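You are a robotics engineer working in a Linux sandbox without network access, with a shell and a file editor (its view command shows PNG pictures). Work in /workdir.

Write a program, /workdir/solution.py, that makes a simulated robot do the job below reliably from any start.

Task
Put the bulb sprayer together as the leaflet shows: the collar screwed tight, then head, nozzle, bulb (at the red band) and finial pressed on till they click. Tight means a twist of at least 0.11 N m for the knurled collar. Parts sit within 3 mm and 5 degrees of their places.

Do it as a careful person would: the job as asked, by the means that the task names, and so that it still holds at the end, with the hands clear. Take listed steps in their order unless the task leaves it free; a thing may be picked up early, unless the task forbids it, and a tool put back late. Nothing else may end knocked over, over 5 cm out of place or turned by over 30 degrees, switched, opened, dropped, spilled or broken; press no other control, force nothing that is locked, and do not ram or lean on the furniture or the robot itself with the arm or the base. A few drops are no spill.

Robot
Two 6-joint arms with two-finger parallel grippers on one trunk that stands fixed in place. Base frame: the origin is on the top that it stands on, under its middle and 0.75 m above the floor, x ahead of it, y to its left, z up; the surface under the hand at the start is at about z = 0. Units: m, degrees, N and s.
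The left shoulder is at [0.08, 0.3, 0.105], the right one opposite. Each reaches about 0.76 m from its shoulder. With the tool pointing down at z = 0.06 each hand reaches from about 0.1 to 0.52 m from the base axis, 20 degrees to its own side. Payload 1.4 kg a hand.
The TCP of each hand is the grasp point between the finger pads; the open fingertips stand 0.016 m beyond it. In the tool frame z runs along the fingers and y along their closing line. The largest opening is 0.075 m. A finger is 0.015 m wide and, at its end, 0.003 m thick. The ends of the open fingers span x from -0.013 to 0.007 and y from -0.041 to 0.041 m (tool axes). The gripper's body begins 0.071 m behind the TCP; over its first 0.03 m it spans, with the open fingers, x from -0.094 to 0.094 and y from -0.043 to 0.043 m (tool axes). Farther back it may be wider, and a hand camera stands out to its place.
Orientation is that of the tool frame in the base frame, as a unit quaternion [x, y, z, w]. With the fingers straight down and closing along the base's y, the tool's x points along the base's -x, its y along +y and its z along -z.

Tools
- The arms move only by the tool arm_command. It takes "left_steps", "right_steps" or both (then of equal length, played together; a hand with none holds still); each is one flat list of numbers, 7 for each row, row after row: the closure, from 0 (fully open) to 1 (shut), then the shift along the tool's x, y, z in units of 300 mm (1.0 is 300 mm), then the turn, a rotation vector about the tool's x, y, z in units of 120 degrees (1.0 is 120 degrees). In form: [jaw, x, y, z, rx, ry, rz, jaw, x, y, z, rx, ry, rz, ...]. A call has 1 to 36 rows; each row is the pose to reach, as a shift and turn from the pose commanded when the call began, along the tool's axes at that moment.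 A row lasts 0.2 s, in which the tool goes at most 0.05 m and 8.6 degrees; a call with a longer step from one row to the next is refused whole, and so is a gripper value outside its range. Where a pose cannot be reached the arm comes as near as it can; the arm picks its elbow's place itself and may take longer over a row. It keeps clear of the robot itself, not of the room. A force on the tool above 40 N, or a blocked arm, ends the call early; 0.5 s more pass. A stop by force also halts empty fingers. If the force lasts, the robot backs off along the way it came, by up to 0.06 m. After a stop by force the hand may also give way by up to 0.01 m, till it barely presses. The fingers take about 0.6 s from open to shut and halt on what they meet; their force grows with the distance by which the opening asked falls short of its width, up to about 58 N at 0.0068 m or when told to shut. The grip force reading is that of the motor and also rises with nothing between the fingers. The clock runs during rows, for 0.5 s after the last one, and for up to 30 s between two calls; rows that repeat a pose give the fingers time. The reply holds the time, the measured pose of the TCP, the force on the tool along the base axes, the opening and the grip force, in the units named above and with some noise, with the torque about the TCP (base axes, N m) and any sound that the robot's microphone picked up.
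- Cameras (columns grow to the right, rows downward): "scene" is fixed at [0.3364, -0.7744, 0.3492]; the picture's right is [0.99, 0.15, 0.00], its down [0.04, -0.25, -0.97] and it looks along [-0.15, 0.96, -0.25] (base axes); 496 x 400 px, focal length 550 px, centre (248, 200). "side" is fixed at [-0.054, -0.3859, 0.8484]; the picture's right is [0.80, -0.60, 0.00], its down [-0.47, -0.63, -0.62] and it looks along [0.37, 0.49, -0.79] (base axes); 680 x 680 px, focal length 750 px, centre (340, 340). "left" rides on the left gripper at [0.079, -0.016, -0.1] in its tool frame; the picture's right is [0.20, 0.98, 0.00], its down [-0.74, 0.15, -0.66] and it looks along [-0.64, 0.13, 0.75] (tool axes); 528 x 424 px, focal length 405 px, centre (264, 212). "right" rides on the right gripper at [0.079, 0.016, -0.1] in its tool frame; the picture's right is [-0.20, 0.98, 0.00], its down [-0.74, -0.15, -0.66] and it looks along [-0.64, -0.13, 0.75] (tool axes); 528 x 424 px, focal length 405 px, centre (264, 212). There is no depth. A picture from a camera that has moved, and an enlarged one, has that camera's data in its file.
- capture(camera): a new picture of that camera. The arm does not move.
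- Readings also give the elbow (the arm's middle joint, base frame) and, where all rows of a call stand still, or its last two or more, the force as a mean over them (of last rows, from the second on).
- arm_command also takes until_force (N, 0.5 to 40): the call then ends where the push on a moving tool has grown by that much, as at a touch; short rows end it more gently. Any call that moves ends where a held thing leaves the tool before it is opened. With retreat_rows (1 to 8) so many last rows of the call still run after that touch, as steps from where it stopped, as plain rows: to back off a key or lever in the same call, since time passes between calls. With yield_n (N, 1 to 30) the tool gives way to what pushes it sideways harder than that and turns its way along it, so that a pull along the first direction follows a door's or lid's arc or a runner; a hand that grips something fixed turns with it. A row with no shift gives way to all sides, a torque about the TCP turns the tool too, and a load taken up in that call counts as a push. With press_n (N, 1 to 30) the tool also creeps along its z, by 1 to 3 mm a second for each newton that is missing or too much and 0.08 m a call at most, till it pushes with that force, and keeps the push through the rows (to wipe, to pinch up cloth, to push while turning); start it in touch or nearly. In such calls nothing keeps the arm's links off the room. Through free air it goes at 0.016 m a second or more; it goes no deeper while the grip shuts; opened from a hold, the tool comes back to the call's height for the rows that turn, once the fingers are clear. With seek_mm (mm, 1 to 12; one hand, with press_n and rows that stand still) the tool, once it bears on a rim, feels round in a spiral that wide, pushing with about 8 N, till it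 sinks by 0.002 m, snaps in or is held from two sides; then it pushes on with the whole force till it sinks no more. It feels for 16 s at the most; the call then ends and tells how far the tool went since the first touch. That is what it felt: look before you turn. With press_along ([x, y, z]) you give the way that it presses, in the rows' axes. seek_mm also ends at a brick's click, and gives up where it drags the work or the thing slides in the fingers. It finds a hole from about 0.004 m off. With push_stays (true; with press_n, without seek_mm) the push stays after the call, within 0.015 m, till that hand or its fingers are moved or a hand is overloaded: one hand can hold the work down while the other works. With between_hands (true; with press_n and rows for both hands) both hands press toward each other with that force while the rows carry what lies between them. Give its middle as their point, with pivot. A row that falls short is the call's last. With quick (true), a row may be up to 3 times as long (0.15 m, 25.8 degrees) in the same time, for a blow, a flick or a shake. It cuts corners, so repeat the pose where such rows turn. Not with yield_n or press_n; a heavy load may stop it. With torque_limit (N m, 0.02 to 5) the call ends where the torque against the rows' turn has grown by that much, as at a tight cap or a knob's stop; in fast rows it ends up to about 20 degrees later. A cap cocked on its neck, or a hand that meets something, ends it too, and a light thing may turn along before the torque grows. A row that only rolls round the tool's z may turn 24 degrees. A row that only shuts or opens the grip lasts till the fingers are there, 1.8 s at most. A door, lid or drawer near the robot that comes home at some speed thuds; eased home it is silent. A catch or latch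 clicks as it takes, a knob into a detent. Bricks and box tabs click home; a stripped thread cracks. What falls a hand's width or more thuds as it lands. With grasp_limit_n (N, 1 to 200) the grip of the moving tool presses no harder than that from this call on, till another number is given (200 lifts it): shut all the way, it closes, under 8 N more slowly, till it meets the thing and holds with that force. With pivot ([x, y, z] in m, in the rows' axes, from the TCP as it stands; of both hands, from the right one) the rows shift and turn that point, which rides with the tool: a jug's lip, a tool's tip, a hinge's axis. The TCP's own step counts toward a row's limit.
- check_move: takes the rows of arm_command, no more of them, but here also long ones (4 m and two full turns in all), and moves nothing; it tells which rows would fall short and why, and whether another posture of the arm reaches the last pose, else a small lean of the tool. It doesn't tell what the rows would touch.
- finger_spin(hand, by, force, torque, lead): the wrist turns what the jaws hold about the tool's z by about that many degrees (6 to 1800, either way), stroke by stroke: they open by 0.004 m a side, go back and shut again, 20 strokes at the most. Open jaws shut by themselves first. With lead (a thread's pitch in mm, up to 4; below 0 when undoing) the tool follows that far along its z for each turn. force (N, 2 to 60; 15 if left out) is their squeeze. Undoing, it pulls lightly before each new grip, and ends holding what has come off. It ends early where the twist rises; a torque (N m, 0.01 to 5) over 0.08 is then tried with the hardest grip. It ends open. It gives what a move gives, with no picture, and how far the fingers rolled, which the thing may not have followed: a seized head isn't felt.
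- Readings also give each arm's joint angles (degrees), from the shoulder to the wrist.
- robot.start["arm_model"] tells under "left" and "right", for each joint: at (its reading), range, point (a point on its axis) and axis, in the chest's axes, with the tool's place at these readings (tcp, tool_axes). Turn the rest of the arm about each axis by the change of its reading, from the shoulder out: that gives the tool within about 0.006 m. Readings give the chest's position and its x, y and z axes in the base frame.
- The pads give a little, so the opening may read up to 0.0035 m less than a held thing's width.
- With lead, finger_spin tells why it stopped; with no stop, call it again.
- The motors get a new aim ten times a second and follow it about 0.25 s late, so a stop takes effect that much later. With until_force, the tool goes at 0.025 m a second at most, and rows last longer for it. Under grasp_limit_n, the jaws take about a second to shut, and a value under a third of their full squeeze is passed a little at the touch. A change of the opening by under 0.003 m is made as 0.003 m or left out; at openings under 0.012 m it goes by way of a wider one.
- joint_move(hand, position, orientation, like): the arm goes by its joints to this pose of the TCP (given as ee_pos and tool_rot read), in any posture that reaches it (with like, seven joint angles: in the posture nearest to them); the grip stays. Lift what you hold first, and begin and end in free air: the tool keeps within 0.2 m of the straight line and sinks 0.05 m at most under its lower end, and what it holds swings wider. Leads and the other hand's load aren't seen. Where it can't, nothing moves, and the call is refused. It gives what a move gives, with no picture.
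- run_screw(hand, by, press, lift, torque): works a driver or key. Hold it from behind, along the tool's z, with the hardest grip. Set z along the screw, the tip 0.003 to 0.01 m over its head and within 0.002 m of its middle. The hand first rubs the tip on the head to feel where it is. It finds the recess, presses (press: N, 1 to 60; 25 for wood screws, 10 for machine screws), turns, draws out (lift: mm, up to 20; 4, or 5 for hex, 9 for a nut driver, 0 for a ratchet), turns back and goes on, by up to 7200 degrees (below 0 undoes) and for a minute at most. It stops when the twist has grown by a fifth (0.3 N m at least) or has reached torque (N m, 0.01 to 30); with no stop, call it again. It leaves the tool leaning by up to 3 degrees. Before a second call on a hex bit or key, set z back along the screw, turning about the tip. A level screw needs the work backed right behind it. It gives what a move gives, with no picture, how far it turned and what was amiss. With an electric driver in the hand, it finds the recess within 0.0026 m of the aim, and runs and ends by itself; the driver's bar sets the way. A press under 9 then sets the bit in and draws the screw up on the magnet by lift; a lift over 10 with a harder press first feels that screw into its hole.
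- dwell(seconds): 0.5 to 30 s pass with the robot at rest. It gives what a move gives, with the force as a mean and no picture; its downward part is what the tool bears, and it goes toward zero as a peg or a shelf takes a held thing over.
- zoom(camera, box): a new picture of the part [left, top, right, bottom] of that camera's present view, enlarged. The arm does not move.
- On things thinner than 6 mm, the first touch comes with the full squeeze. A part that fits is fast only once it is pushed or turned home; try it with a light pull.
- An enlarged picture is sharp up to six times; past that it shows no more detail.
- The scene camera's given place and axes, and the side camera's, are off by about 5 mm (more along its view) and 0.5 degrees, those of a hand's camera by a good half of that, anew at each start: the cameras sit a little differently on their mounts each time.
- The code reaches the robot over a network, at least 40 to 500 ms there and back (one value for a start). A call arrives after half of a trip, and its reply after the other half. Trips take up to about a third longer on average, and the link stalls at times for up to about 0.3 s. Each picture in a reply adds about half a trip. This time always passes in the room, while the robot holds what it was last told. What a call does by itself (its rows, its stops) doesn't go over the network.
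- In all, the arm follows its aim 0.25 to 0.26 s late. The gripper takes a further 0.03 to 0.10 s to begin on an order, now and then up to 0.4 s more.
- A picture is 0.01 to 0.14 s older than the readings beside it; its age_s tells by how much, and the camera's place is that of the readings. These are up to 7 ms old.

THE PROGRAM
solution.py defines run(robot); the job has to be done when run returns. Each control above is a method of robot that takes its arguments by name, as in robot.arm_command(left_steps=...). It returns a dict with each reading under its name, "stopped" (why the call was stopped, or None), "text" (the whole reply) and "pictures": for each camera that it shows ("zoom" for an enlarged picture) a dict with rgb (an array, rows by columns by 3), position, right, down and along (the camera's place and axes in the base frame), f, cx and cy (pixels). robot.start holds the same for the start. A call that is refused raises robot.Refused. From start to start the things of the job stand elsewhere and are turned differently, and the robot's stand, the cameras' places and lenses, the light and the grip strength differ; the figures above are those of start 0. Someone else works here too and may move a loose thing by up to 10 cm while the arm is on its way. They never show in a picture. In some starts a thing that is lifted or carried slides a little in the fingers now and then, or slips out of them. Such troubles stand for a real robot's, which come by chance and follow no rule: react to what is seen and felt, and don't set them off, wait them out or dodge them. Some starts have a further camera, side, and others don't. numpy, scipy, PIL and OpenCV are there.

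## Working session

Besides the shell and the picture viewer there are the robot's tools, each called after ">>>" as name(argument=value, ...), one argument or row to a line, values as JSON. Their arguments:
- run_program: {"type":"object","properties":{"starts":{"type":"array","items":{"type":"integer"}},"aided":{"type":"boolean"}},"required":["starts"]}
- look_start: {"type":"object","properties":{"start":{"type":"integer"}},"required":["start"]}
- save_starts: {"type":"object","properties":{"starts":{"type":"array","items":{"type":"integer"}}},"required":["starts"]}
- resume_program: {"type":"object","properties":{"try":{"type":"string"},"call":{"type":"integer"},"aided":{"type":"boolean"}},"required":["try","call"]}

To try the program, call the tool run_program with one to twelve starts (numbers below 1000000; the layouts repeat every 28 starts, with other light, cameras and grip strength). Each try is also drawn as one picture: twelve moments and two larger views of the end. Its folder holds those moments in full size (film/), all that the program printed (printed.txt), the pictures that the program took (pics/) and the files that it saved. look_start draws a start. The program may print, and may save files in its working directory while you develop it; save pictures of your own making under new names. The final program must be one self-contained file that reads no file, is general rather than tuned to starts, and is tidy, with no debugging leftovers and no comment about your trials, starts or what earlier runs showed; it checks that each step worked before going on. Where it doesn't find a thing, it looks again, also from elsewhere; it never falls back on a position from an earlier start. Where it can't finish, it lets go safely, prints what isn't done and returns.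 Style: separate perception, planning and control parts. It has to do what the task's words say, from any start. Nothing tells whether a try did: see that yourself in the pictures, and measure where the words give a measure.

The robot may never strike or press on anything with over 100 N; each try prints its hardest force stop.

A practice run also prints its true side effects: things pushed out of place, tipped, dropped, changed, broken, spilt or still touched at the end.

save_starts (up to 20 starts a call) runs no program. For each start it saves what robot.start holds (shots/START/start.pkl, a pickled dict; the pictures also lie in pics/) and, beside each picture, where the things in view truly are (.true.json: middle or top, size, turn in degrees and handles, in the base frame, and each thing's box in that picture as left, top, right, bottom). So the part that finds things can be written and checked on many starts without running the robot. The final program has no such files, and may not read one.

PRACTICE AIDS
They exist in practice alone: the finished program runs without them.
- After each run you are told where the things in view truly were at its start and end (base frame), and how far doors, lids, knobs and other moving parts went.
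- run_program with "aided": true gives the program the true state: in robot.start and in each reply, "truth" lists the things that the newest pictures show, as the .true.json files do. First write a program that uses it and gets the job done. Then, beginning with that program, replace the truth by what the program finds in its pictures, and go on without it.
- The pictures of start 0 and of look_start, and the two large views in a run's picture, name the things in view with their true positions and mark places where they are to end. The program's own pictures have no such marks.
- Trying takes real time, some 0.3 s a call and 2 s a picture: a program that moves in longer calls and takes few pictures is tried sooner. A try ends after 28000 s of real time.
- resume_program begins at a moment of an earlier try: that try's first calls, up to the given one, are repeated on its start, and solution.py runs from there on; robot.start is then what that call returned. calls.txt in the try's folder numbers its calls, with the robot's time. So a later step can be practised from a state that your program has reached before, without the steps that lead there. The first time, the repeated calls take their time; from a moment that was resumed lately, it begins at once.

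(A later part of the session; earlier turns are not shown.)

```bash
            for k in range(count if start[0] or end[0] else 0):
                rz = start + (end - start) * (k + 0.5) / count
                phi = np.linspace(0, 2 * np.pi, max(4, int(2 * np.pi * rz[0] / spacing)), endpoint=False) + 0.4 * k
                found.append(np.column_stack([apply(self.placed, self._spun(rz, phi)),
                                              self._spun(normal, phi) @ self.placed[:3, :3].T, np.full(len(phi), material)]))
        return np.vstack(found)


class Shape:
    """A rigid thing made of turned solids."""

    def __init__(self, *lathes, spacing=2.5 * MM):
        self.lathes = lathes
        skin = np.vstack([lathe.skin(spacing) for lathe in lathes])
        self.skin = skin[self.distance(skin[:, :3]) > -0.4 * MM]
        self.centre = (self.skin[:, :3].min(0) + self.skin[:, :3].max(0)) / 2 * Z
        self.radius = norm(self.skin[:, :3] - self.centre).max()

    def distance(self, points):
        return np.min([lathe.distance(points) for lathe in self.lathes], axis=0)

    def edges(self, eye, spacing):
        return np.vstack([lathe.edges(eye, spacing) for lathe in self.lathes])


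def rod(radius, low, high, material=NONE, placed=np.eye(4)):
    return Lathe([(0, low, material), (radius, low, material), (radius, high, material), (0, high, NONE)], placed)


# Every part has its axis along z and is put on in the direction -z. The head's red band is at +x.
CROSS_HEIGHT, CROSS_HALF, PIN_LENGTH = 21.5 * MM, 19 * MM, 8 * MM
PIN = [(0, 0, BRASS), (1.8, 0, BRASS), (2.9, 1.8, BRASS)]
SHAPES = {
    "flacon": Shape(Lathe([(0, 0, GLASS), (24, 0, GLASS), (34, 13, GLASS), (35.3, 29.5, GLASS), (26.5, 49, GLASS), (13, 56, GLASS),
                           (9.8, 56, GLASS), (9.8, 78, GLASS), (5.2, 78, GLASS), (5.2, 60, NONE), (0, 60, NONE)]), spacing=5 * MM),
    "ring": Shape(Lathe([(10.6, 0, SILVER), (15.2, 0, SILVER), (16.6, 3, SILVER), (16.6, 7, SILVER), (15, 10, SILVER), (10.6, 10, SILVER)])),
    "tube": Shape(Lathe([(0, -60, NONE), (2, -60, NONE), (2, -6, NONE), (4.8, -6, WHITE), (4.8, 0, WHITE), (9, 0, WHITE), (9, 2, WHITE),
                         (4.9, 2, BRASS), (4.9, 19, BRASS), (3.9, 20, BRASS), (0, 20, NONE)])),
    "collar": Shape(Lathe([(10.3, 0, BRASS), (13, 0, BRASS), (14, 2.5, BRASS), (14, 13.5, BRASS), (13, 16, BRASS), (5.6, 16, BRASS),
                           (5.6, 13, NONE), (10.3, 13, NONE)])),
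    "head": Shape(Lathe([(5.2, 0, BRASS), (8.5, 0, BRASS), (9, 0.5, BRASS), (9, 15.5, BRASS), (8.5, 16, BRASS), (0, 16, NONE),
                         (0, 13, NONE), (5.2, 13, BRASS)]),
                  Lathe([(0, -19, DARK), (3.1, -19, BRASS), (6.5, -19, BRASS), (7, -18.3, SILVER), (7, -12, BRASS), (7, 12, RED), (7, 18.3, BRASS),
                         (6.5, 19, BRASS), (3.1, 19, DARK), (0, 19, NONE)], pose(Z * CROSS_HEIGHT, axes(X, Z))),
                  Lathe([(0, 24, BRASS), (5.5, 24, BRASS), (5.5, 31, BRASS), (2.8, 31, BRASS), (2.8, 37.3, BRASS), (2.1, 38, BRASS), (0, 38, NONE)])),
    "nozzle": Shape(Lathe(PIN + [(2.9, 8, SILVER), (6.5, 8, SILVER), (6.5, 23.5, SILVER), (2, 34, SILVER), (0, 34, NONE)])),
    "bulb": Shape(Lathe(PIN + [(2.9, 8, BRASS), (6.2, 8, BRASS), (6.2, 30, RED), (7, 30, RED), (12.5, 33, RED), (16, 42, RED), (17, 54, RED), (16, 66, RED),
                               (12.5, 75, RED), (7, 78, RED), (6, 78, BRASS), (5, 83, BRASS), (0, 83, NONE)]), spacing=3.5 * MM),
    "finial": Shape(Lathe([(3.1, 0, BRASS), (6, 0, BRASS), (6.5, 0.5, BRASS), (6.5, 9, GREEN), (8.5, 14, GREEN), (7, 19.5, GREEN), (1.3, 26, GREEN),
                           (0, 26, NONE), (0, 8, NONE), (3.1, 8, BRASS)])),
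}

BOARD_TOP = 0.009
BOARD_HALF, MAT_HALF = np.array([0.115, 0.28]), np.array([0.107, 0.272])

# One finger's outline as its camera sees it (mm, tool axes; y counts from the pad outward).
FINGER_OUTLINE = np.array([[7, 23.7, -51], [7, 7.6, -11.8], [7, 2.7, 15], [7, 1.5, 15.5], [7, 0.1, 15.6], [-4.5, 0.2, 15.5],
                           [-16.3, 0.2, 2], [-38.5, 1, -25], [-74.4, 5.3, -41]]) * MM
FINGER_FRONT, FINGER_TIP, FULL_GAP = 7 * MM, 15.7 * MM, 0.075


def finger_section(z):
    """Back edge, inner face and outer face of a finger at tool height z."""
    back = np.interp(z, np.array([-52, -46, -41, -25, 2, 15.7]) * MM, np.array([-100, -100, -76, -40, -17.5, -6]) * MM)
    inner = np.interp(z, np.array([-52, -10, 15.7]) * MM, np.array([3, 0.3, 0]) * MM)
    outer = np.interp(z, np.array([-52, -11.8, 15.7]) * MM, np.array([24, 7.6, 2.7]) * MM)
    return back, inner, outer


def inside_fingers(points, gap, margin):
    """Whether points (tool frame) lie within a margin of the fingers or the gripper's body."""
    x, y, z = points[..., 0], np.abs(points[..., 1]) - gap / 2, points[..., 2]
    back, inner, outer = finger_section(z)
    within = (x < FINGER_FRONT + margin) & (x > back - margin) & (z < FINGER_TIP + margin) & (z > -0.2) & (y < outer + margin)
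    return within & ((y > inner - margin) | (z < -0.05))


E
cat > c_percept.py <<'E'
# ======================================================================================
# Perception
# ======================================================================================

def ramp(value, low, high):
    return np.clip((value - low) / (high - low), 0, 1)


def sample(image, pixels):
    """Bilinear look-up of an image at pixels (n, m, 2)."""
    pixels = np.ascontiguousarray(pixels, np.float32)
    return cv2.remap(image, pixels[..., 0], pixels[..., 1], cv2.INTER_LINEAR, borderMode=cv2.BORDER_REPLICATE)


class View:
    """A picture with its camera's pose. For a hand's camera, `state` is the arm's state when it was taken."""

    def __init__(self, picture, hand=None, state=None):
        self.rgb, self.hand, self.state = np.asarray(picture["rgb"]), hand, state
        self.f, self.middle = picture["f"], np.array([picture["cx"], picture["cy"]]) - 0.5
        self.size = np.array(self.rgb.shape[1::-1])
        self.given = pose(picture["position"], axes(picture["along"], np.asarray(picture["right"])))
        self.pose = self.given
        self.grippers = []
        self.cast = np.zeros(2)
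        self._materials = None

    def project(self, points):
        local = (points - self.pose[:3, 3]) @ self.pose[:3, :3]
        return local[..., :2] / np.maximum(local[..., 2:], 1e-3) * self.f + self.middle

    def rays(self, pixels):
        flat = (np.asarray(pixels, float) - self.middle) / self.f
        return np.concatenate([flat, np.ones_like(flat[..., :1])], -1) @ self.pose[:3, :3].T

    def on_level(self, pixels, height):
        rays = self.rays(pixels)
        return self.pose[:3, 3] + rays * (height - self.pose[2, 3]) / np.minimum(rays[..., 2:], -1e-3)

    def shows(self, pixels, border=3):
        return ((pixels > border) & (pixels < self.size - 1 - border)).all(-1)

    def scale_at(self, point):
        """Pixels for each metre at a point."""
        return self.f / max((point - self.pose[:3, 3]) @ self.pose[:3, 2], 0.02)

    def channels(self, blur):
        """Brightness, redness and yellowness; the last two hardly depend on the exposure."""
        logs = np.log(cv2.GaussianBlur(self.rgb.astype(np.float32), (0, 0), blur) + 12)
        return cv2.transform(logs, np.array([[0.33, 0.34, 0.33], [1, -1, 0], [0, 1, -1]], np.float32))

    def materials(self):
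        """For each material, how much each pixel looks like it (0 to 1)."""
        if self._materials is None:
            bright, red, yellow = cv2.split(self.channels(0.8))
            red, yellow = red - self.cast[0], yellow - self.cast[1]
            looks = np.zeros((9,) + bright.shape, np.float32)
            plain = ramp(np.hypot(red, yellow), 0.3, 0.15)
            looks[BRASS] = np.maximum(ramp(yellow - 0.9 * np.maximum(red, 0), 0.1, 0.28), 0.7 * ramp(bright, 5.4, 5.5))
            looks[RED] = looks[GLASS] = ramp(red - 1.2 * np.maximum(yellow, 0), 0.12, 0.35)
            looks[GREEN] = ramp(-red, 0.2, 0.35)
            looks[SILVER] = looks[WHITE] = plain * ramp(bright, 4.3, 4.8)
            looks[WOOD] = ramp(yellow, 0.1, 0.2) * ramp(red, 0.05, 0.12)
            looks[DARK] = ramp(bright, 4.7, 4.3)
            self._materials = looks
        return self._materials

    def looks_like(self, materials, pixels):
        at = np.clip(np.rint(pixels).astype(int), 0, self.size - 1)
        return self.materials()[materials, at[..., 1], at[..., 0]]


RAY_STEPS = np.r_[np.arange(0.6, 8, 0.8), np.geomspace(8.5, 90, 22)] * MM


def hidden(view, points, solids):
    """Whether points are hidden from a view by solids (shape, pose) or by fingers."""
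    path = points[:, None] + unit(view.pose[:3, 3] - points)[:, None] * RAY_STEPS[:, None]
    out = np.zeros(len(points), bool)
    for shape, T in solids:
        local = (path - T[:3, 3]) @ T[:3, :3]
        near = norm(local - shape.centre) < shape.radius
        inside = np.zeros(near.shape, bool)
        inside[near] = shape.distance(local[near]) < -0.22 * MM
        out |= inside.any(1)
    for T, gap in view.grippers:
        out |= inside_fingers((path - T[:3, 3]) @ T[:3, :3], gap, 0.5 * MM).any(1)
    return out


@dataclass
class Body:
    """Parts that move as one, with how far (shift and turn, as 6 x 6 information) their pose may be off."""
    members: list
    pose: np.ndarray
    information: np.ndarray
    reach: float = 3 * MM
    centre: np.ndarray = None
    support: float = 0.0
    colour: float = 0.0
    count: int = 0
    spread: np.ndarray = field(default_factory=lambda: np.zeros((6, 6)))

    def solids(self):
        return [(shape, self.pose @ T) for shape, T in self.members]


def information(shift, turn_degrees):
    """Information matrix for independent errors along and about the base axes."""
    return np.diag(1 / np.r_[np.ones(3) * shift, np.radians(np.ones(3) * turn_degrees)] ** 2)


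class Outline:
    """The edges of a body as one view should show them."""

    def __init__(self, view, body, solids, count):
        rows = []
        for shape, T in body.solids():
            spacing = np.clip(max(shape.radius * 12 / count, 3 / view.scale_at(T[:3, 3])), 0.6 * MM, 2.5 * MM)
            local = shape.edges(apply(inverse(T), view.pose[:3, 3]), spacing)
            rows.append(np.column_stack([apply(T, local[:, :3]), local[:, 3:6] @ T[:3, :3].T, local[:, 6:9] @ T[:3, :3].T, local[:, 9:]]))
        rows = np.vstack(rows)
        rows = rows[view.shows(view.project(rows[:, :3]))]
        rows = rows[~hidden(view, rows[:, :3], solids)]
        self.view, self.points = view, rows[:, :3]
        self.material, self.beyond = rows[:, 9].astype(int), rows[:, 10].astype(int)
        self.pixels = view.project(self.points)
        self.tangents = unit(view.project(self.points + 1e-4 * rows[:, 3:6]) - self.pixels)
        self.normals = self.tangents[:, ::-1] * [1, -1]
        inward = view.project(self.points + 1e-4 * rows[:, 6:9]) - self.pixels
        self.normals *= np.where((self.normals * inward).sum(1) > 0, -1, 1)[:, None]
        self.scale = view.scale_at(self.points.mean(0)) if len(rows) else 1.0

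    def strength(self, image, pixels, step):
        """How much each place (n, m, 2) looks like its edge, judged `step` pixels to either side of it."""
        across = self.normals[:, None] * step
        change = sample(image, pixels + across) - sample(image, pixels - across)
        size = norm(change * np.array([1, 1.6, 1.6], np.float32))
        inner = self.view.looks_like(self.material[:, None], pixels - 1.8 * across)
        outer = self.view.looks_like(self.material[:, None], pixels + 1.8 * across)
        same = (self.beyond == self.material)[:, None]
        fits = np.where(same, 0.3 + 0.4 * np.maximum(inner, outer), (0.35 + 0.65 * inner) * (1 - 0.45 * outer))
        return size / (size + 0.15) * fits * self.view.shows(pixels, 1), size

    def best_shift(self, reach):
        """The shift in the picture, up to `reach` metres, that puts the outline on the most edges."""
        step = max(1.0, reach * self.scale / 14)
        grid = np.stack(np.meshgrid(*[np.arange(-14, 15) * step] * 2), -1).reshape(-1, 2)
        grid = grid[norm(grid) <= reach * self.scale + 1]
        score = self.strength(self.view.channels(max(0.8, 0.5 * step)), self.pixels[:, None] + grid, max(1.0, 0.7 * step))[0].mean(0)
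        return grid[np.argmax(score * (1 - 0.15 * (norm(grid) / norm(grid).max()) ** 2))]

    def measure(self, image, reach):
        """For each point the way (pixels, along its normal) to the likeliest edge, and that edge's strength."""
        half = max(2.5, reach * self.scale)
        offsets = np.linspace(-half, half, 2 * int(np.ceil(half / 0.75)) + 1)
        places = self.pixels[:, None] + offsets[:, None] * self.normals[:, None]
        found = [self.strength(image, places + along * self.tangents[:, None], 1.0) for along in (-1.5, 0, 1.5)]
        strength, size = np.mean(found, axis=0)
        peaks = (size[:, 1:-1] >= size[:, :-2]) & (size[:, 1:-1] >= size[:, 2:])
        rated = strength[:, 1:-1] * peaks
        best = np.argmax(rated * np.exp(-0.8 * (offsets[1:-1] / half) ** 2), axis=1)
        rows = np.arange(len(best))
        a, b, c = (size[rows, best + k] for k in range(3))
        fine = np.clip(0.5 * (a - c) / np.minimum(a - 2 * b + c, -1e-6), -0.5, 0.5)
        return offsets[best + 1] + fine * (offsets[1] - offsets[0]), rated[rows, best]

    def slopes(self, centre):
        """Pixels that each point moves along its normal for a twist about a centre."""
        R = self.view.pose[:3, :3]
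        local = (self.points - self.view.pose[:3, 3]) @ R
        sideways = np.column_stack([self.normals, -(self.normals * local[:, :2]).sum(1) / local[:, 2]])
        shift = sideways * (self.view.f / local[:, 2:]) @ R.T
        return np.hstack([shift, np.cross(self.points - centre, shift)])


def colour_match(view, body, solids):
    """How many of the body's surface points the view should show, and the sum of how well their colours agree."""
    seen, total = 0, 0.0
    for shape, T in body.solids():
        points, materials = apply(T, shape.skin[:, :3]), shape.skin[:, 6].astype(int)
        facing = (shape.skin[:, 3:6] @ T[:3, :3].T * unit(view.pose[:3, 3] - points)).sum(1)
        use = np.flatnonzero((facing > 0.3) & (materials != NONE) & view.shows(view.project(points)))
        use = use[~hidden(view, points[use], solids)]
        seen, total = seen + len(use), total + view.looks_like(materials[use], view.project(points[use])).sum()
    return seen, total


def fit_bodies(views, bodies, others=(), slack=(0.8 * MM, 0.15), count=160):
    """Moves the bodies, and within `slack` the views too, till the bodies' outlines lie on the pictures' edges."""
    for body in bodies:
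        if body.centre is None:
            body.centre = np.mean([apply(T, shape.centre) for shape, T in body.solids()], axis=0)
    middle = bodies[0].centre
    movers = [(b, b.pose, b.centre, b.information) for b in bodies] + [(v, v.pose, middle, information(*slack)) for v in views]
    images = [view.channels(0.8) for view in views]
    for reach in (None, 1.5 * MM, 1.0 * MM, 0.7 * MM, 0.45 * MM, 0.3 * MM, 0.3 * MM):
        solids = [solid for body in bodies for solid in body.solids()] + list(others)
        slopes, ways, weights, widths, owners = [], [], [], [], []
        for (b, body), (v, view) in itertools.product(enumerate(bodies), enumerate(views)):
            outline = Outline(view, body, solids, count)
            if len(outline.points) < 8:
                continue
            if reach is None:
                way, weight = outline.normals @ outline.best_shift(body.reach), np.full(len(outline.points), 0.03)
            else:
                way, weight = outline.measure(images[v], reach)
            slope = np.zeros((len(way), 6 * len(movers)))
            slope[:, 6 * b:6 * b + 6] = outline.slopes(body.centre)
            slope[:, 6 * (len(bodies) + v):6 * (len(bodies) + v + 1)] = -outline.slopes(middle)
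            slopes.append(slope)
            ways.append(way)
            weights.append(weight)
            widths.append(np.full(len(way), max(0.7, 0.35 * (reach or body.reach) * outline.scale)))
            owners.append(np.full(len(way), b))
        if not slopes:
            return
        slope, way, weight, width, owner = map(np.concatenate, (slopes, ways, weights, widths, owners))
        prior, pull = np.zeros((6 * len(movers),) * 2), np.zeros(6 * len(movers))
        for k, (mover, first, centre, known) in enumerate(movers):
            prior[6 * k:6 * k + 6, 6 * k:6 * k + 6] = known
            pull[6 * k:6 * k + 6] = known @ twist_between(mover.pose, first, centre)
        step = np.zeros(len(pull))
        for _ in range(5):
            trust = weight / (width ** 2 + (way - slope @ step) ** 2) * (20 if reach is None else 0.5)
            normal = slope.T @ (slope * trust[:, None]) + prior
            step = np.linalg.solve(normal, slope.T @ (trust * way) + pull)
        for k, (mover, _, centre, _) in enumerate(movers):
            mover.pose = twisted(mover.pose, step[6 * k:6 * k + 6], centre)
    agrees = (np.abs(way - slope @ step) < 1.5 * width) & (weight > 0.12)
    spread = inverse(normal)
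    for b, body in enumerate(bodies):
        seen, total = np.sum([colour_match(view, body, solids) for view in views], axis=0)
        body.count, body.colour = int((owner == b).sum()), total / max(seen, 1)
        body.support = agrees[owner == b].sum() / max(body.count, 1)
        body.spread = spread[6 * b:6 * b + 6, 6 * b:6 * b + 6]


E
cat > d_calib.py <<'E'
@dataclass
class ArmState:
    """What an arm read: joint angles, the way each joint last turned (-1 to 1) and the fingers' gap."""
    hand: str
    q: np.ndarray
    way: np.ndarray
    gap: float


def mat_edges(view):
    """Straight borders between the blue mat and its wooden rim, as pairs of pixels with the mat on their left."""
    image = view.channels(1.0)
    warmth = np.ascontiguousarray(image[..., 1] + image[..., 2])
    slope = np.dstack([cv2.Sobel(warmth, cv2.CV_32F, *order, scale=0.125) for order in ((1, 0), (0, 1))])
    size = norm(slope)
    pixels = np.argwhere(size > 0.06)[:, ::-1].astype(float)[:30000]
    if len(pixels) < 40:
        return []
    ways = unit(sample(slope, pixels[:, None])[:, 0])
    a, b, c = sample(size, pixels[:, None] + ways[:, None] * np.array([-1, 0, 1])[:, None]).T
    mat, rim = sample(image, pixels[:, None] + ways[:, None] * np.array([-4, 2.5])[:, None]).transpose(1, 0, 2)
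    good = (b >= a) & (b > c) & (mat[:, 1] + mat[:, 2] < 0.03) & (rim[:, 1] + rim[:, 2] > 0.25)
    good &= (np.abs(mat[:, 0] - rim[:, 0]) < 0.45) & (mat[:, 0] > 4.3) & view.shows(pixels, 5)
    pixels = (pixels + ways * (0.5 * (a - c) / np.minimum(a - 2 * b + c, -1e-9))[:, None])[good]
    ways, lines, rng = ways[good], [], np.random.default_rng(0)
    while len(pixels) > 40 and len(lines) < 4:
        first, second = rng.integers(len(pixels), size=(2, 200))
        normals = unit((pixels[second] - pixels[first])[:, ::-1] * [1, -1])
        normals *= np.sign((normals * ways[first]).sum(1))[:, None]
        on = (np.abs(normals @ pixels.T - (normals * pixels[first]).sum(1)[:, None]) < 1) & (normals @ ways.T > 0.9)
        best = np.argmax(on.sum(1))
        if on[best].sum() < 40:
            break
        middle = pixels[on[best]].mean(0)
        along = np.linalg.svd(pixels[on[best]] - middle, full_matrices=False)[2][0]
        along *= np.sign(along @ (normals[best][::-1] * [1, -1]))
        lines.append(middle + np.outer(np.percentile((pixels[on[best]] - middle) @ along, [8, 92]), along))
        keep = (np.abs((pixels - middle) @ (along[::-1] * [1, -1])) > 4)
        pixels, ways = pixels[keep], ways[keep]
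    return lines


def gauss_newton(residuals, start, sigma, mean, rounds):
    """Robust least squares with a prior of the given mean and spread on each unknown."""
    x = np.array(start, float)
    for k in range(rounds):
        r = residuals(x)
        J = np.column_stack([(residuals(x + 1e-3 * d) - r) / 1e-3 for d in np.diag(sigma)])
        step, width = np.zeros(len(x)), 2 + 20 * 0.25 ** k
        for _ in range(6):
            trust = 1 / (1 + ((r + J @ step) / width) ** 2)
            step = -np.linalg.solve(J.T @ (J * trust[:, None]) + np.eye(len(x)), J.T @ (trust * r) + (x - mean) / sigma)
        x += step * sigma
    return x


class Calibration:
    """Turns the arms' readings into true poses. It learns the joints' offsets, sag and play, and the board's place,
    from the mat's borders, and how each camera sits from the fingers that it sees."""

    SAG = np.radians([0, 0.13, 0.12, 0.65, 1.5, 0])
    MEAN = np.r_[np.zeros(6), SAG, np.zeros(6), np.zeros(6)]
    SIGMA = np.r_[np.radians([1.3] * 6 + [1e-3, 0.07, 0.12, 0.25, 0.6, 1e-3] + [0.1] * 6), [0.3 * MM] * 3, np.radians([0.3] * 3)]

    def __init__(self):
        self.terms = {hand: self.MEAN.copy() for hand in HANDS}
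        self.mount = {hand: camera_mount(hand) for hand in HANDS}
        self.board = None
        self.sights = []

    @staticmethod
    def _levers(state):
        """Tool pose as read, and the twist of the tool for each of the joint terms."""
        J, frames = jacobian(state.hand, state.q)
        return frames[-1], np.hstack([J, J * gravity_torques(J, frames), J * state.way])

    def _mount(self, hand, terms):
        return twisted(self.mount[hand], terms[18:], 0 * Z)

    def tool(self, state):
        read, levers = self._levers(state)
        return twisted(read, levers @ self.terms[state.hand][:18], read[:3, 3])

    def camera(self, state):
        return self.tool(state) @ self._mount(state.hand, self.terms[state.hand])

    def joints_for(self, hand, T):
        """The joint readings at which the tool truly has pose T."""
        true = solve_joints(hand, T)
        if np.isnan(true).any():
            return true
        terms = self.terms[hand]
        return true - np.degrees(terms[:6] + terms[6:12] * gravity_torques(*jacobian(hand, true)))

    def offsets(self, hand):
        """Roughly how far the true joint angles lie from the readings."""
        return np.degrees(self.terms[hand][:6] + self.terms[hand][6:12] * [0, 5, 3, 0.3, 0, 0])

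    def learn_mount(self, views):
        """Fits a camera's place on its hand to the outline of the fingers, the dark that all the views share."""
        hand, gap = views[0].hand, views[0].state.gap
        grey = cv2.GaussianBlur(np.mean([view.rgb.mean(2) for view in views], axis=0).astype(np.float32), (0, 0), 0.8)
        shares = np.concatenate([k + (np.arange(n) + 0.5) / n for k, n in enumerate((12, 16, 1, 1, 6, 8, 10))])
        points = np.column_stack([np.interp(shares, np.arange(len(FINGER_OUTLINE)), c) for c in FINGER_OUTLINE.T]) + Y * gap / 2
        tangents = np.diff(FINGER_OUTLINE, axis=0)[shares.astype(int)]
        points, tangents = (np.vstack([a, a * [1, -1, 1]]) for a in (points, tangents))
        outward = np.repeat([1, -1], len(shares))[:, None]
        lens = View(dict(rgb=views[0].rgb, f=views[0].f, cx=views[0].middle[0] + 0.5, cy=views[0].middle[1] + 0.5, position=Z, right=X, along=Z))

        def pixels_at(twist, where=points):
            lens.pose = twisted(camera_mount(hand), twist, camera_mount(hand)[:3, 3])
            return lens.project(where)

        twist, sigma = np.zeros(6), np.r_[[2 * MM] * 3, np.radians([0.15] * 3)]
        for reach in (24, 8, 3):
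            pixels = pixels_at(twist)
            normals = unit(pixels_at(twist, points + 0.01 * tangents) - pixels)[:, ::-1] * [-1, 1] * outward
            offsets = np.arange(-reach, reach + 0.1, 0.25)
            rise = np.diff(sample(grey, pixels[:, None] + offsets[:, None] * normals[:, None]), axis=1)
            rise = cv2.GaussianBlur(rise, (9, 1), 1.5)
            edge = pixels + (offsets[np.argmax(rise, axis=1)] + 0.125)[:, None] * normals
            use = lens.shows(pixels, reach) & (rise.max(1) > 2)
            twist = gauss_newton(lambda t: ((pixels_at(t) - edge) * normals).sum(1)[use] / 0.6, twist, sigma, 0, 3)
        self.mount[hand] = twisted(camera_mount(hand), twist, camera_mount(hand)[:3, 3])

    def add(self, view):
        lines = mat_edges(view)
        if lines:
            flat = (np.array(lines) - view.middle) / view.f
            self.sights.append((view.hand, *self._levers(view.state), np.concatenate([flat, np.ones_like(flat[..., :1])], -1), view.f))

    def _cameras(self, terms):
        mounts = {hand: self._mount(hand, terms[hand]) for hand in HANDS}
        twists = np.array([levers @ terms[hand][:18] for hand, _, levers, _, _ in self.sights])
        read = np.array([sight[1] for sight in self.sights])
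        tools = pose(read[:, :3, 3] + twists[:, :3], Rotation.from_rotvec(twists[:, 3:]).as_matrix() @ read[:, :3, :3])
        return tools @ np.array([mounts[sight[0]] for sight in self.sights])

    def solve(self, rounds=4):
        """Fits all terms and the board's place to the borders seen so far. Returns whether the board is known."""
        if not self.sights:
            return False
        owner = np.concatenate([[k] * len(sight[3]) for k, sight in enumerate(self.sights)])
        rays, focal = np.vstack([sight[3] for sight in self.sights]), np.array([sight[4] for sight in self.sights])[owner]
        cameras = self._cameras(self.terms)[owner]
        ways = rays @ cameras[:, :3, :3].transpose(0, 2, 1)
        ends = (cameras[:, None, :3, 3] + ways * (BOARD_TOP - cameras[:, None, 2:3, 3]) / np.minimum(ways[..., 2:], -1e-3))[..., :2]
        heading = np.degrees(np.arctan2(*(ends[:, 1] - ends[:, 0]).T[::-1])) - 90
        yaw = np.median((heading + 45) % 90 - 45) if self.board is None else self.board[2]
        border = np.rint((heading - yaw) / 90).astype(int) % 4
        outward = turn(Z, yaw + 90.0 * np.arange(4))[:, :2, 0]
        middle_at = (ends.mean(1) * outward[border]).sum(1) - MAT_HALF[border % 2]
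        if self.board is None:
            if len(set(border % 2)) < 2:
                return False
            signed = middle_at * np.where(border < 2, 1, -1)
            self.board = np.r_[np.array([np.median(signed[border % 2 == k]) for k in (0, 1)]) @ outward[:2], yaw]
        use = (np.abs(middle_at - outward[border] @ self.board[:2]) < 0.04) & (np.abs((heading - yaw + 45) % 90 - 45) < 12)
        corners = np.array([[1, -1], [1, 1], [-1, 1], [-1, -1], [1, -1]]) * MAT_HALF

        def residuals(x):
            seen_from = self._cameras(dict(zip(HANDS, x[3:].reshape(2, -1))))[owner]
            world = apply(pose([x[0], x[1], BOARD_TOP], turn(Z, x[2])), np.column_stack([corners, np.zeros(5)]))
            planes = np.cross(world[border] - seen_from[:, :3, 3], world[border + 1] - seen_from[:, :3, 3])
            planes = np.einsum("ni,nij->nj", planes, seen_from[:, :3, :3])
            return (np.einsum("nki,ni->nk", rays, planes) * (focal / norm(planes[:, :2]))[:, None])[use].ravel() / 0.7

        x = gauss_newton(residuals, np.r_[self.board, self.terms["left"], self.terms["right"]], np.r_[0.1, 0.1, 20, self.SIGMA, self.SIGMA],
                         np.r_[self.board, self.MEAN, self.MEAN], rounds)
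        self.board, self.terms = x[:3], dict(zip(HANDS, x[3:].reshape(2, -1)))
        self.misfit = np.median(np.abs(residuals(x))) * 0.7
        return True

    def board_pose(self):
        return pose([*self.board[:2], BOARD_TOP], turn(Z, self.board[2]))


E
cd ..; cat > dev/off.py <<'E'
# offline helpers
import os,sys,glob,pickle,json,time
os.environ.setdefault('OPENBLAS_NUM_THREADS','1')
for f in sorted(glob.glob('/workdir/src/[a-z]_*.py')): exec(compile(open(f).read(),f,'exec'))
np.set_printoptions(precision=4,suppress=True,linewidth=170)
def oldviews(run):
    L=pickle.load(open(run+'/log.pkl','rb')); V=[]; last={}; way={}
    for e in L:
        h=e['cam']; v=View(e['pic'],h); q=solve_joints(h,v.given@inverse(camera_mount(h)))
        w=way.get(h,np.zeros(6)); d=q-last.get(h,q); w=np.where(np.abs(d)>0.5,np.sign(d),w); way[h]=w; last[h]=q
        v.state=ArmState(h,q,w,e['st'][h+'_finger_gap']); v.tag=e['tag']; v.truth=e['st'].get('truth'); V.append(v)
    return V
def draw(view,bodies,others=(),k=1):
    im=cv2.resize(view.rgb,None,fx=k,fy=k,interpolation=cv2.INTER_CUBIC); solids=[s for b in bodies for s in b.solids()]+list(others)
    for b,c in zip(bodies,[(0,255,0),(0,255,255),(255,0,255),(255,255,0)]*5):
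        o=Outline(view,b,solids,160)
        for u in (o.pixels+0.5)*k-0.5: cv2.circle(im,tuple(int(x) for x in np.rint(u*16)),14,c,-1,cv2.LINE_AA,4)
    return im
def sheet(ims,cols,w=None,out='/workdir/tmp/a.png'):
    if w: ims=[cv2.resize(i,(w,int(w*424/528)),interpolation=cv2.INTER_AREA) for i in ims]
    ims=list(ims)
    while len(ims)%cols: ims.append(ims[0]*0)
    cv2.imwrite(out,np.vstack([np.hstack(ims[i:i+cols]) for i in range(0,len(ims),cols)])[:,:,::-1])
def label(im,t): cv2.putText(im,t,(3,20),0,0.6,(0,0,0),4); cv2.putText(im,t,(3,20),0,0.6,(255,255,0),1); return im
E
cat > tmp/t8.py <<'E'
exec(open('dev/off.py').read())
for run in ['runs/007_start0','runs/007_start9','runs/007_start12','runs/008_start9','runs/008_start2']:
    V=[v for v in oldviews(run) if v.tag=='cal']; c=Calibration(); t=time.time()
    for h in HANDS: c.learn_mount([v for v in V if v.hand==h][:4]); print((c.mount[h]-camera_mount(h))[:3,3]*1000,end='')
    t1=time.time()
    for v in V: c.add(v)
    t2=time.time(); print(c.solve(),c.board,c.misfit,sum(len(s[3]) for s in c.sights),t1-t,t2-t1,time.time()-t2)
    for h in HANDS: x=c.terms[h]; print('  ',np.degrees(x[:18]).round(2),(x[18:21]*1000).round(1),np.degrees(x[21:]).round(2))
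    # subset accuracy
    for n in [4,6,10]:
        d=Calibration(); d.mount=c.mount
        for h in HANDS:
            W=[v for v in V if v.hand==h]
            for v in W[::max(1,len(W)//n)][:n]: d.add(v)
        d.solve()
        E=np.array([twist_between(c.tool(v.state),d.tool(v.state),c.tool(v.state)[:3,3]) for v in V]); print('     ',n,E[:,:3].mean(0)*1000,E[:,:3].std(0)*1000,np.degrees(np.sqrt((E[:,3:]**2).mean(0))))
E
time python3 tmp/t8.py
```

```text
[-0.5492 -1.2097  4.7065][ 0.9418 -1.3174 -1.0996]True [0.266  0.0189 0.3784] 0.46353385227328486 128 0.06029868125915527 0.4108009338378906 0.0424039363861084
   [ 1.23 -0.37 -1.33 -0.78  1.54  1.71  0.    0.11  0.22  0.47  1.66  0.    0.04 -0.04  0.   -0.01 -0.01 -0.07] [-0.2 -0.2 -0. ] [ 0.04 -0.39  0.03]
   [-0.57 -0.38 -0.35  0.49  0.02 -0.01  0.    0.19  0.05  0.67  0.88  0.    0.03 -0.09 -0.   -0.05 -0.09 -0.11] [-0.1  0.   0.3] [-0.11 -0.45 -0.03]
      4 [-1.1647 -0.5503 -0.3792] [1.0111 0.4592 0.4258] [0.1864 0.1565 0.2241]
      6 [-0.4878  0.2508 -0.0249] [0.5749 0.3398 0.4562] [0.1459 0.1115 0.133 ]
      10 [ 0.7729 -0.8122  0.1171] [0.4157 0.3009 0.4283] [0.1264 0.0891 0.2067]
[ 1.7807 -0.8322 -1.4413][ 1.363  -0.9935  0.7317]True [ 0.2628  0.001  -0.0678] 0.6184061825366272 124 0.05034375190734863 0.4087104797363281 0.04205608367919922
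   [-0.25 -0.17 -0.77  0.15 -0.18  0.45  0.    0.18  0.12  0.64  1.42  0.    0.09 -0.04  0.01 -0.06 -0.08 -0.04] [ 0.3 -0.4 -0. ] [ 0.18 -0.25  0.27]
   [-0.96 -0.83 -0.14 -0.52 -2.39  1.18  0.    0.27  0.11  0.67  1.38  0.   -0.05  0.01  0.1  -0.01 -0.02 -0.05] [-0.3 -0.   0.2] [-0.17 -0.44  0.1 ]
      4 [-1.5018  0.3024  0.4922] [1.0384 0.6138 0.7155] [0.2806 0.2801 0.3889]
      6 [-0.2897  0.8341  0.0111] [0.8665 0.5676 0.757 ] [0.2089 0.2395 0.3517]
      10 [ 0.5421 -0.6908  0.1109] [0.4524 0.3202 0.5373] [0.1786 0.1045 0.2676]
[-1.0324 -0.2341 -0.0875][-1.5979  1.2449 -1.4183]True [0.2645 0.0106 0.8446] 0.43466922784673284 133 0.050266265869140625 0.40639543533325195 0.042136430740356445
   [ 0.27 -0.24 -0.5   1.28  2.66  2.49  0.    0.06  0.09  0.5   1.77  0.    0.01 -0.06 -0.01 -0.03 -0.01 -0.01] [-0.2 -0.1  0. ] [ 0.01 -0.42 -0.03]
   [ 0.1  -0.52 -0.31 -0.31 -1.75 -0.48  0.    0.17  0.09  0.67  1.46  0.   -0.05 -0.01  0.04  0.01  0.01 -0.08] [-0.5 -0.   0.2] [-0.12 -0.35  0.03]
      4 [-0.7371  0.8005 -0.5107] [0.6428 0.3887 0.3229] [0.1615 0.138  0.1525]
      6 [-0.3155  0.4676 -0.2967] [0.5096 0.3126 0.4911] [0.1079 0.1478 0.0855]
      10 [ 0.3598 -0.0189  0.0655] [0.3695 0.3028 0.5023] [0.1047 0.0907 0.0646]
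[ 1.7883 -0.8501 -1.4235][ 1.3827 -0.9902  0.7732]True [0.2633 0.0011 0.0127] 0.4040138455489268 70 0.05314278602600098 0.24071979522705078 0.03529858589172363
   [-0.31  0.67 -1.6   0.6  -0.53  0.37  0.    0.1   0.1   0.71  1.76  0.    0.   -0.17 -0.03  0.02 -0.01 -0.01] [ 0.  -0.  -0.2] [ 0.24 -0.71 -0.02]
   [-1.55  0.24 -0.34 -0.14 -2.8   0.78  0.    0.04  0.02  0.49  0.94  0.   -0.04 -0.06 -0.02 -0.05  0.04 -0.02] [0.3 0.3 0. ] [ 0.04 -0.14 -0.17]
      4 [ 1.8029 -0.2904 -0.6451] [0.8034 0.988  1.3299] [0.2203 0.3282 0.0723]
      6 [-0.1604  0.8472 -0.2237] [0.5637 0.507  0.7373] [0.1951 0.2157 0.2018]
      10 [ 0.3531  0.146  -0.0548] [0.357  0.2779 0.4305] [0.1042 0.1042 0.1048]
[ 0.1829 -0.2452  0.5892][ 1.3191 -6.1423  3.362 ]True [ 0.2584 -0.0074 -1.7106] 0.548797044389859 74 0.054305315017700195 0.20551443099975586 0.03302145004272461
   [ 1.74 -1.28 -0.   -1.67 -0.62 -1.39  0.    0.11  0.14  0.09  1.27  0.   -0.01 -0.15 -0.09  0.02  0.01 -0.03] [-0.4 -0.3  0. ] [-0.16 -0.19  0.35]
   [-1.27  0.05  0.66  2.07  0.54 -1.81  0.    0.01 -0.03  0.41  0.78  0.   -0.06 -0.11 -0.13 -0.07 -0.1  -0.05] [-0.2 -0.   0.1] [-0.15 -0.15 -0.06]
      4 [ 0.2703 -0.1926  0.3454] [0.5238 0.604  1.0472] [0.2132 0.1641 0.0799]
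      6 [-0.7098  0.729   0.1215] [0.9149 0.7224 0.57  ] [0.2808 0.2123 0.1051]
      10 [-0.9285  0.757  -0.286 ] [0.8219 0.7565 0.591 ] [0.1812 0.2895 0.1151]
real	0m5.783s
user	0m5.334s
sys	0m0.201s
```

```bash
cd /workdir; ls; wc -l src/* dev/*.py; cat src/a_head.py
```

```text
dev
pics
runs
shots
solution.py
src
start0
tmp
  176 src/a_head.py
  160 src/b_models.py
  238 src/c_percept.py
  177 src/d_calib.py
   26 dev/base0.py
   31 dev/base1.py
   33 dev/kin.py
   24 dev/off.py
  865 total
"""Puts the bulb sprayer together: ring, dip tube, collar, head, nozzle, bulb, finial.

Sections: geometry and kinematics, models of the parts, perception, planning, control, the job.
Lengths are in metres and angles in degrees unless a name or comment says otherwise.
A pose is a 4 x 4 matrix in the base frame.
"""
import itertools
from dataclasses import dataclass, field

import cv2
import numpy as np
from scipy.spatial.transform import Rotation

cv2.setNumThreads(1)

MM = 0.001
X, Y, Z = np.eye(3)
HANDS = ("left", "right")


class Failed(Exception):
    """A step did not work."""


# ======================================================================================
# Geometry and kinematics
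# ======================================================================================

def norm(v):
    return np.linalg.norm(v, axis=-1)


def unit(v):
    v = np.asarray(v, float)
    return v / np.maximum(norm(v), 1e-12)[..., None]


def angle_between(a, b):
    return float(np.degrees(np.arccos(np.clip(unit(a) @ unit(b), -1, 1))))


def turn(axis, degrees):
    """Rotation matrix (or a stack of them) about an axis."""
    return Rotation.from_rotvec(np.multiply.outer(np.radians(degrees), unit(axis))).as_matrix()


def turn_between(a, b):
    """The smallest rotation that takes direction a to direction b."""
    axis = np.cross(a, b)
    return turn(axis, angle_between(a, b)) if norm(axis) > 1e-9 else np.eye(3)


def axes(z, x):
    """Rotation with the given z axis and its x axis as near to x as can be."""
    z = unit(z)
    x = unit(x - z * np.dot(x, z))
    return np.column_stack([x, np.cross(z, x), z])


def pose(position=(0, 0, 0), rotation=np.eye(3)):
    position, rotation = np.asarray(position, float), np.asarray(rotation, float)
    out = np.zeros(np.broadcast_shapes(position.shape[:-1], rotation.shape[:-2]) + (4, 4))
    out[..., :3, :3], out[..., :3, 3], out[..., 3, 3] = rotation, position, 1
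    return out


inverse = np.linalg.inv


def apply(T, points):
    return np.asarray(points) @ T[:3, :3].T + T[:3, 3]


def shifted(T, shift):
    out = np.array(T)
    out[..., :3, 3] += shift
    return out


def twisted(T, twist, centre):
    """The pose turned about a centre by twist[3:] (radians) and shifted by twist[:3]."""
    R = Rotation.from_rotvec(twist[3:]).as_matrix()
    return pose(centre + twist[:3] + R @ (T[:3, 3] - centre), R @ T[:3, :3])


def twist_between(A, B, centre):
    """The twist about a centre that takes pose A to pose B."""
    D = B @ inverse(A)
    return np.r_[apply(D, centre) - centre, Rotation.from_matrix(D[:3, :3]).as_rotvec()]


def line_between(A, B, step=0.02, step_angle=6.0):
    """Poses on the straight way from A (left out) to B."""
    twist = twist_between(A, B, A[:3, 3])
    count = max(1, int(np.ceil(max(norm(twist[:3]) / step, np.degrees(norm(twist[3:])) / step_angle))))
    return np.array([twisted(A, twist * k / count, A[:3, 3]) for k in range(1, count + 1)])


SIDE = {"left": 1, "right": -1}
BASE = {hand: np.array([0.06, 0.3 * side, 0.105]) for hand, side in SIDE.items()}
SHOULDER_OFFSET, UPPER_ARM, FOREARM, WRIST_DROP = 0.02, 0.264, np.array([0.245, 0, 0.06]), 0.074
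WRIST_TO_TCP = np.array([0.044, 0, 0.1662])
JOINT_LOW = np.array([-148, -88, 2, -88, 2, -118.0])
JOINT_HIGH = np.array([173, 118, 175, 88, 178, 118.0])
DOWN = np.diag([-1.0, 1, -1])


def chain(hand, q):
    """Frames of the six links and of the tool for joint angles q (..., 6)."""
    q, side = np.asarray(q, float), SIDE[hand]
    steps = [(BASE[hand], Z, -side * q[..., 0]), (X * SHOULDER_OFFSET, Y, q[..., 1]),
             (Z * UPPER_ARM, Y, q[..., 2] - 90), (FOREARM, Y, q[..., 3] - 90),
             (-Z * WRIST_DROP, X, side * (q[..., 4] - 90)), (0 * Z, Z, side * q[..., 5])]
    frames, T = [], np.eye(4)
    for offset, axis, angle in steps:
        T = T @ pose(offset, turn(axis, angle))
        frames.append(T)
    return frames + [T @ pose(DOWN @ WRIST_TO_TCP, DOWN)]


def forward(hand, q):
    return chain(hand, q)[-1]


def solve_joints(hand, T):
    """Joint angles for tool poses (..., 4, 4); NaN where the arm is too short."""
    side, R = SIDE[hand], T[..., :3, :3]
    wrist = T[..., :3, 3] - R @ WRIST_TO_TCP - BASE[hand]
    swing = np.degrees(np.arctan2(wrist[..., 1], wrist[..., 0]))
    M = turn(Z, -swing) @ R @ DOWN
    pitch = np.arctan2(M[..., 0, 2], M[..., 2, 2])
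    lean = -np.degrees(np.arcsin(np.clip(M[..., 1, 2], -1, 1)))
    roll = np.degrees(np.arctan2(M[..., 1, 0], M[..., 1, 1]))
    out = norm(wrist[..., :2]) - SHOULDER_OFFSET + WRIST_DROP * np.sin(pitch)
    up = wrist[..., 2] + WRIST_DROP * np.cos(pitch)
    fore = norm(FOREARM)
    cosine = (out ** 2 + up ** 2 - UPPER_ARM ** 2 - fore ** 2) / (2 * UPPER_ARM * fore)
    bend = np.arccos(np.where(np.abs(cosine) < 1, cosine, np.nan))
    shoulder = np.degrees(np.arctan2(out, up) - np.arctan2(fore * np.sin(bend), UPPER_ARM + fore * np.cos(bend)))
    elbow = np.degrees(bend + np.arctan2(FOREARM[2], FOREARM[0]))
    return np.stack([-side * swing, shoulder, elbow, np.degrees(pitch) + 180 - shoulder - elbow,
                     90 + side * lean, side * roll], axis=-1)


def joint_margin(q):
    """Degrees to the nearest joint stop; the elbow counts as stopped before it is straight."""
    low = np.maximum(JOINT_LOW, [-999, -999, 28, -999, -999, -999])
    return np.nan_to_num(np.minimum(q - low, JOINT_HIGH - q).min(axis=-1), nan=-99)


def jacobian(hand, q):
    """Twist of the tool about its TCP for each radian of each joint."""
    frames, side = chain(hand, q), SIDE[hand]
    spins = np.array([T[:3, :3] @ a for T, a in zip(frames, (-side * Z, Y, Y, Y, side * X, side * Z))])
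    levers = frames[-1][:3, 3] - np.array([T[:3, 3] for T in frames[:6]])
    return np.hstack([np.cross(spins, levers), spins]).T, frames


LINK_MASSES = [(1, 1.2, (0, 0, 0.13)), (2, 1.0, (0.12, 0, 0.03)), (3, 0.45, (0.04, 0, -0.074)), (5, 0.7, (0, 0, -0.06))]


def gravity_torques(J, frames):
    """Torque (N m) that the arm's own weight puts on each joint."""
    torque = np.zeros(6)
    for link, mass, centre in LINK_MASSES:
        lever = apply(frames[link], centre) - frames[-1][:3, 3]
        torque[:link + 1] -= 9.81 * mass * (J[2] + np.cross(J[3:].T, lever)[:, 2])[:link + 1]
    return torque


def camera_mount(hand):
    """Nominal pose of a hand's camera (x right, y down, z along) in the tool frame."""
    side = SIDE[hand]
    return pose([0.0787, -0.0164 * side, -0.1003], axes([-0.6427, 0.1332 * side, 0.7545], np.array([0.2031 * side, 0.9792, 0])))
```

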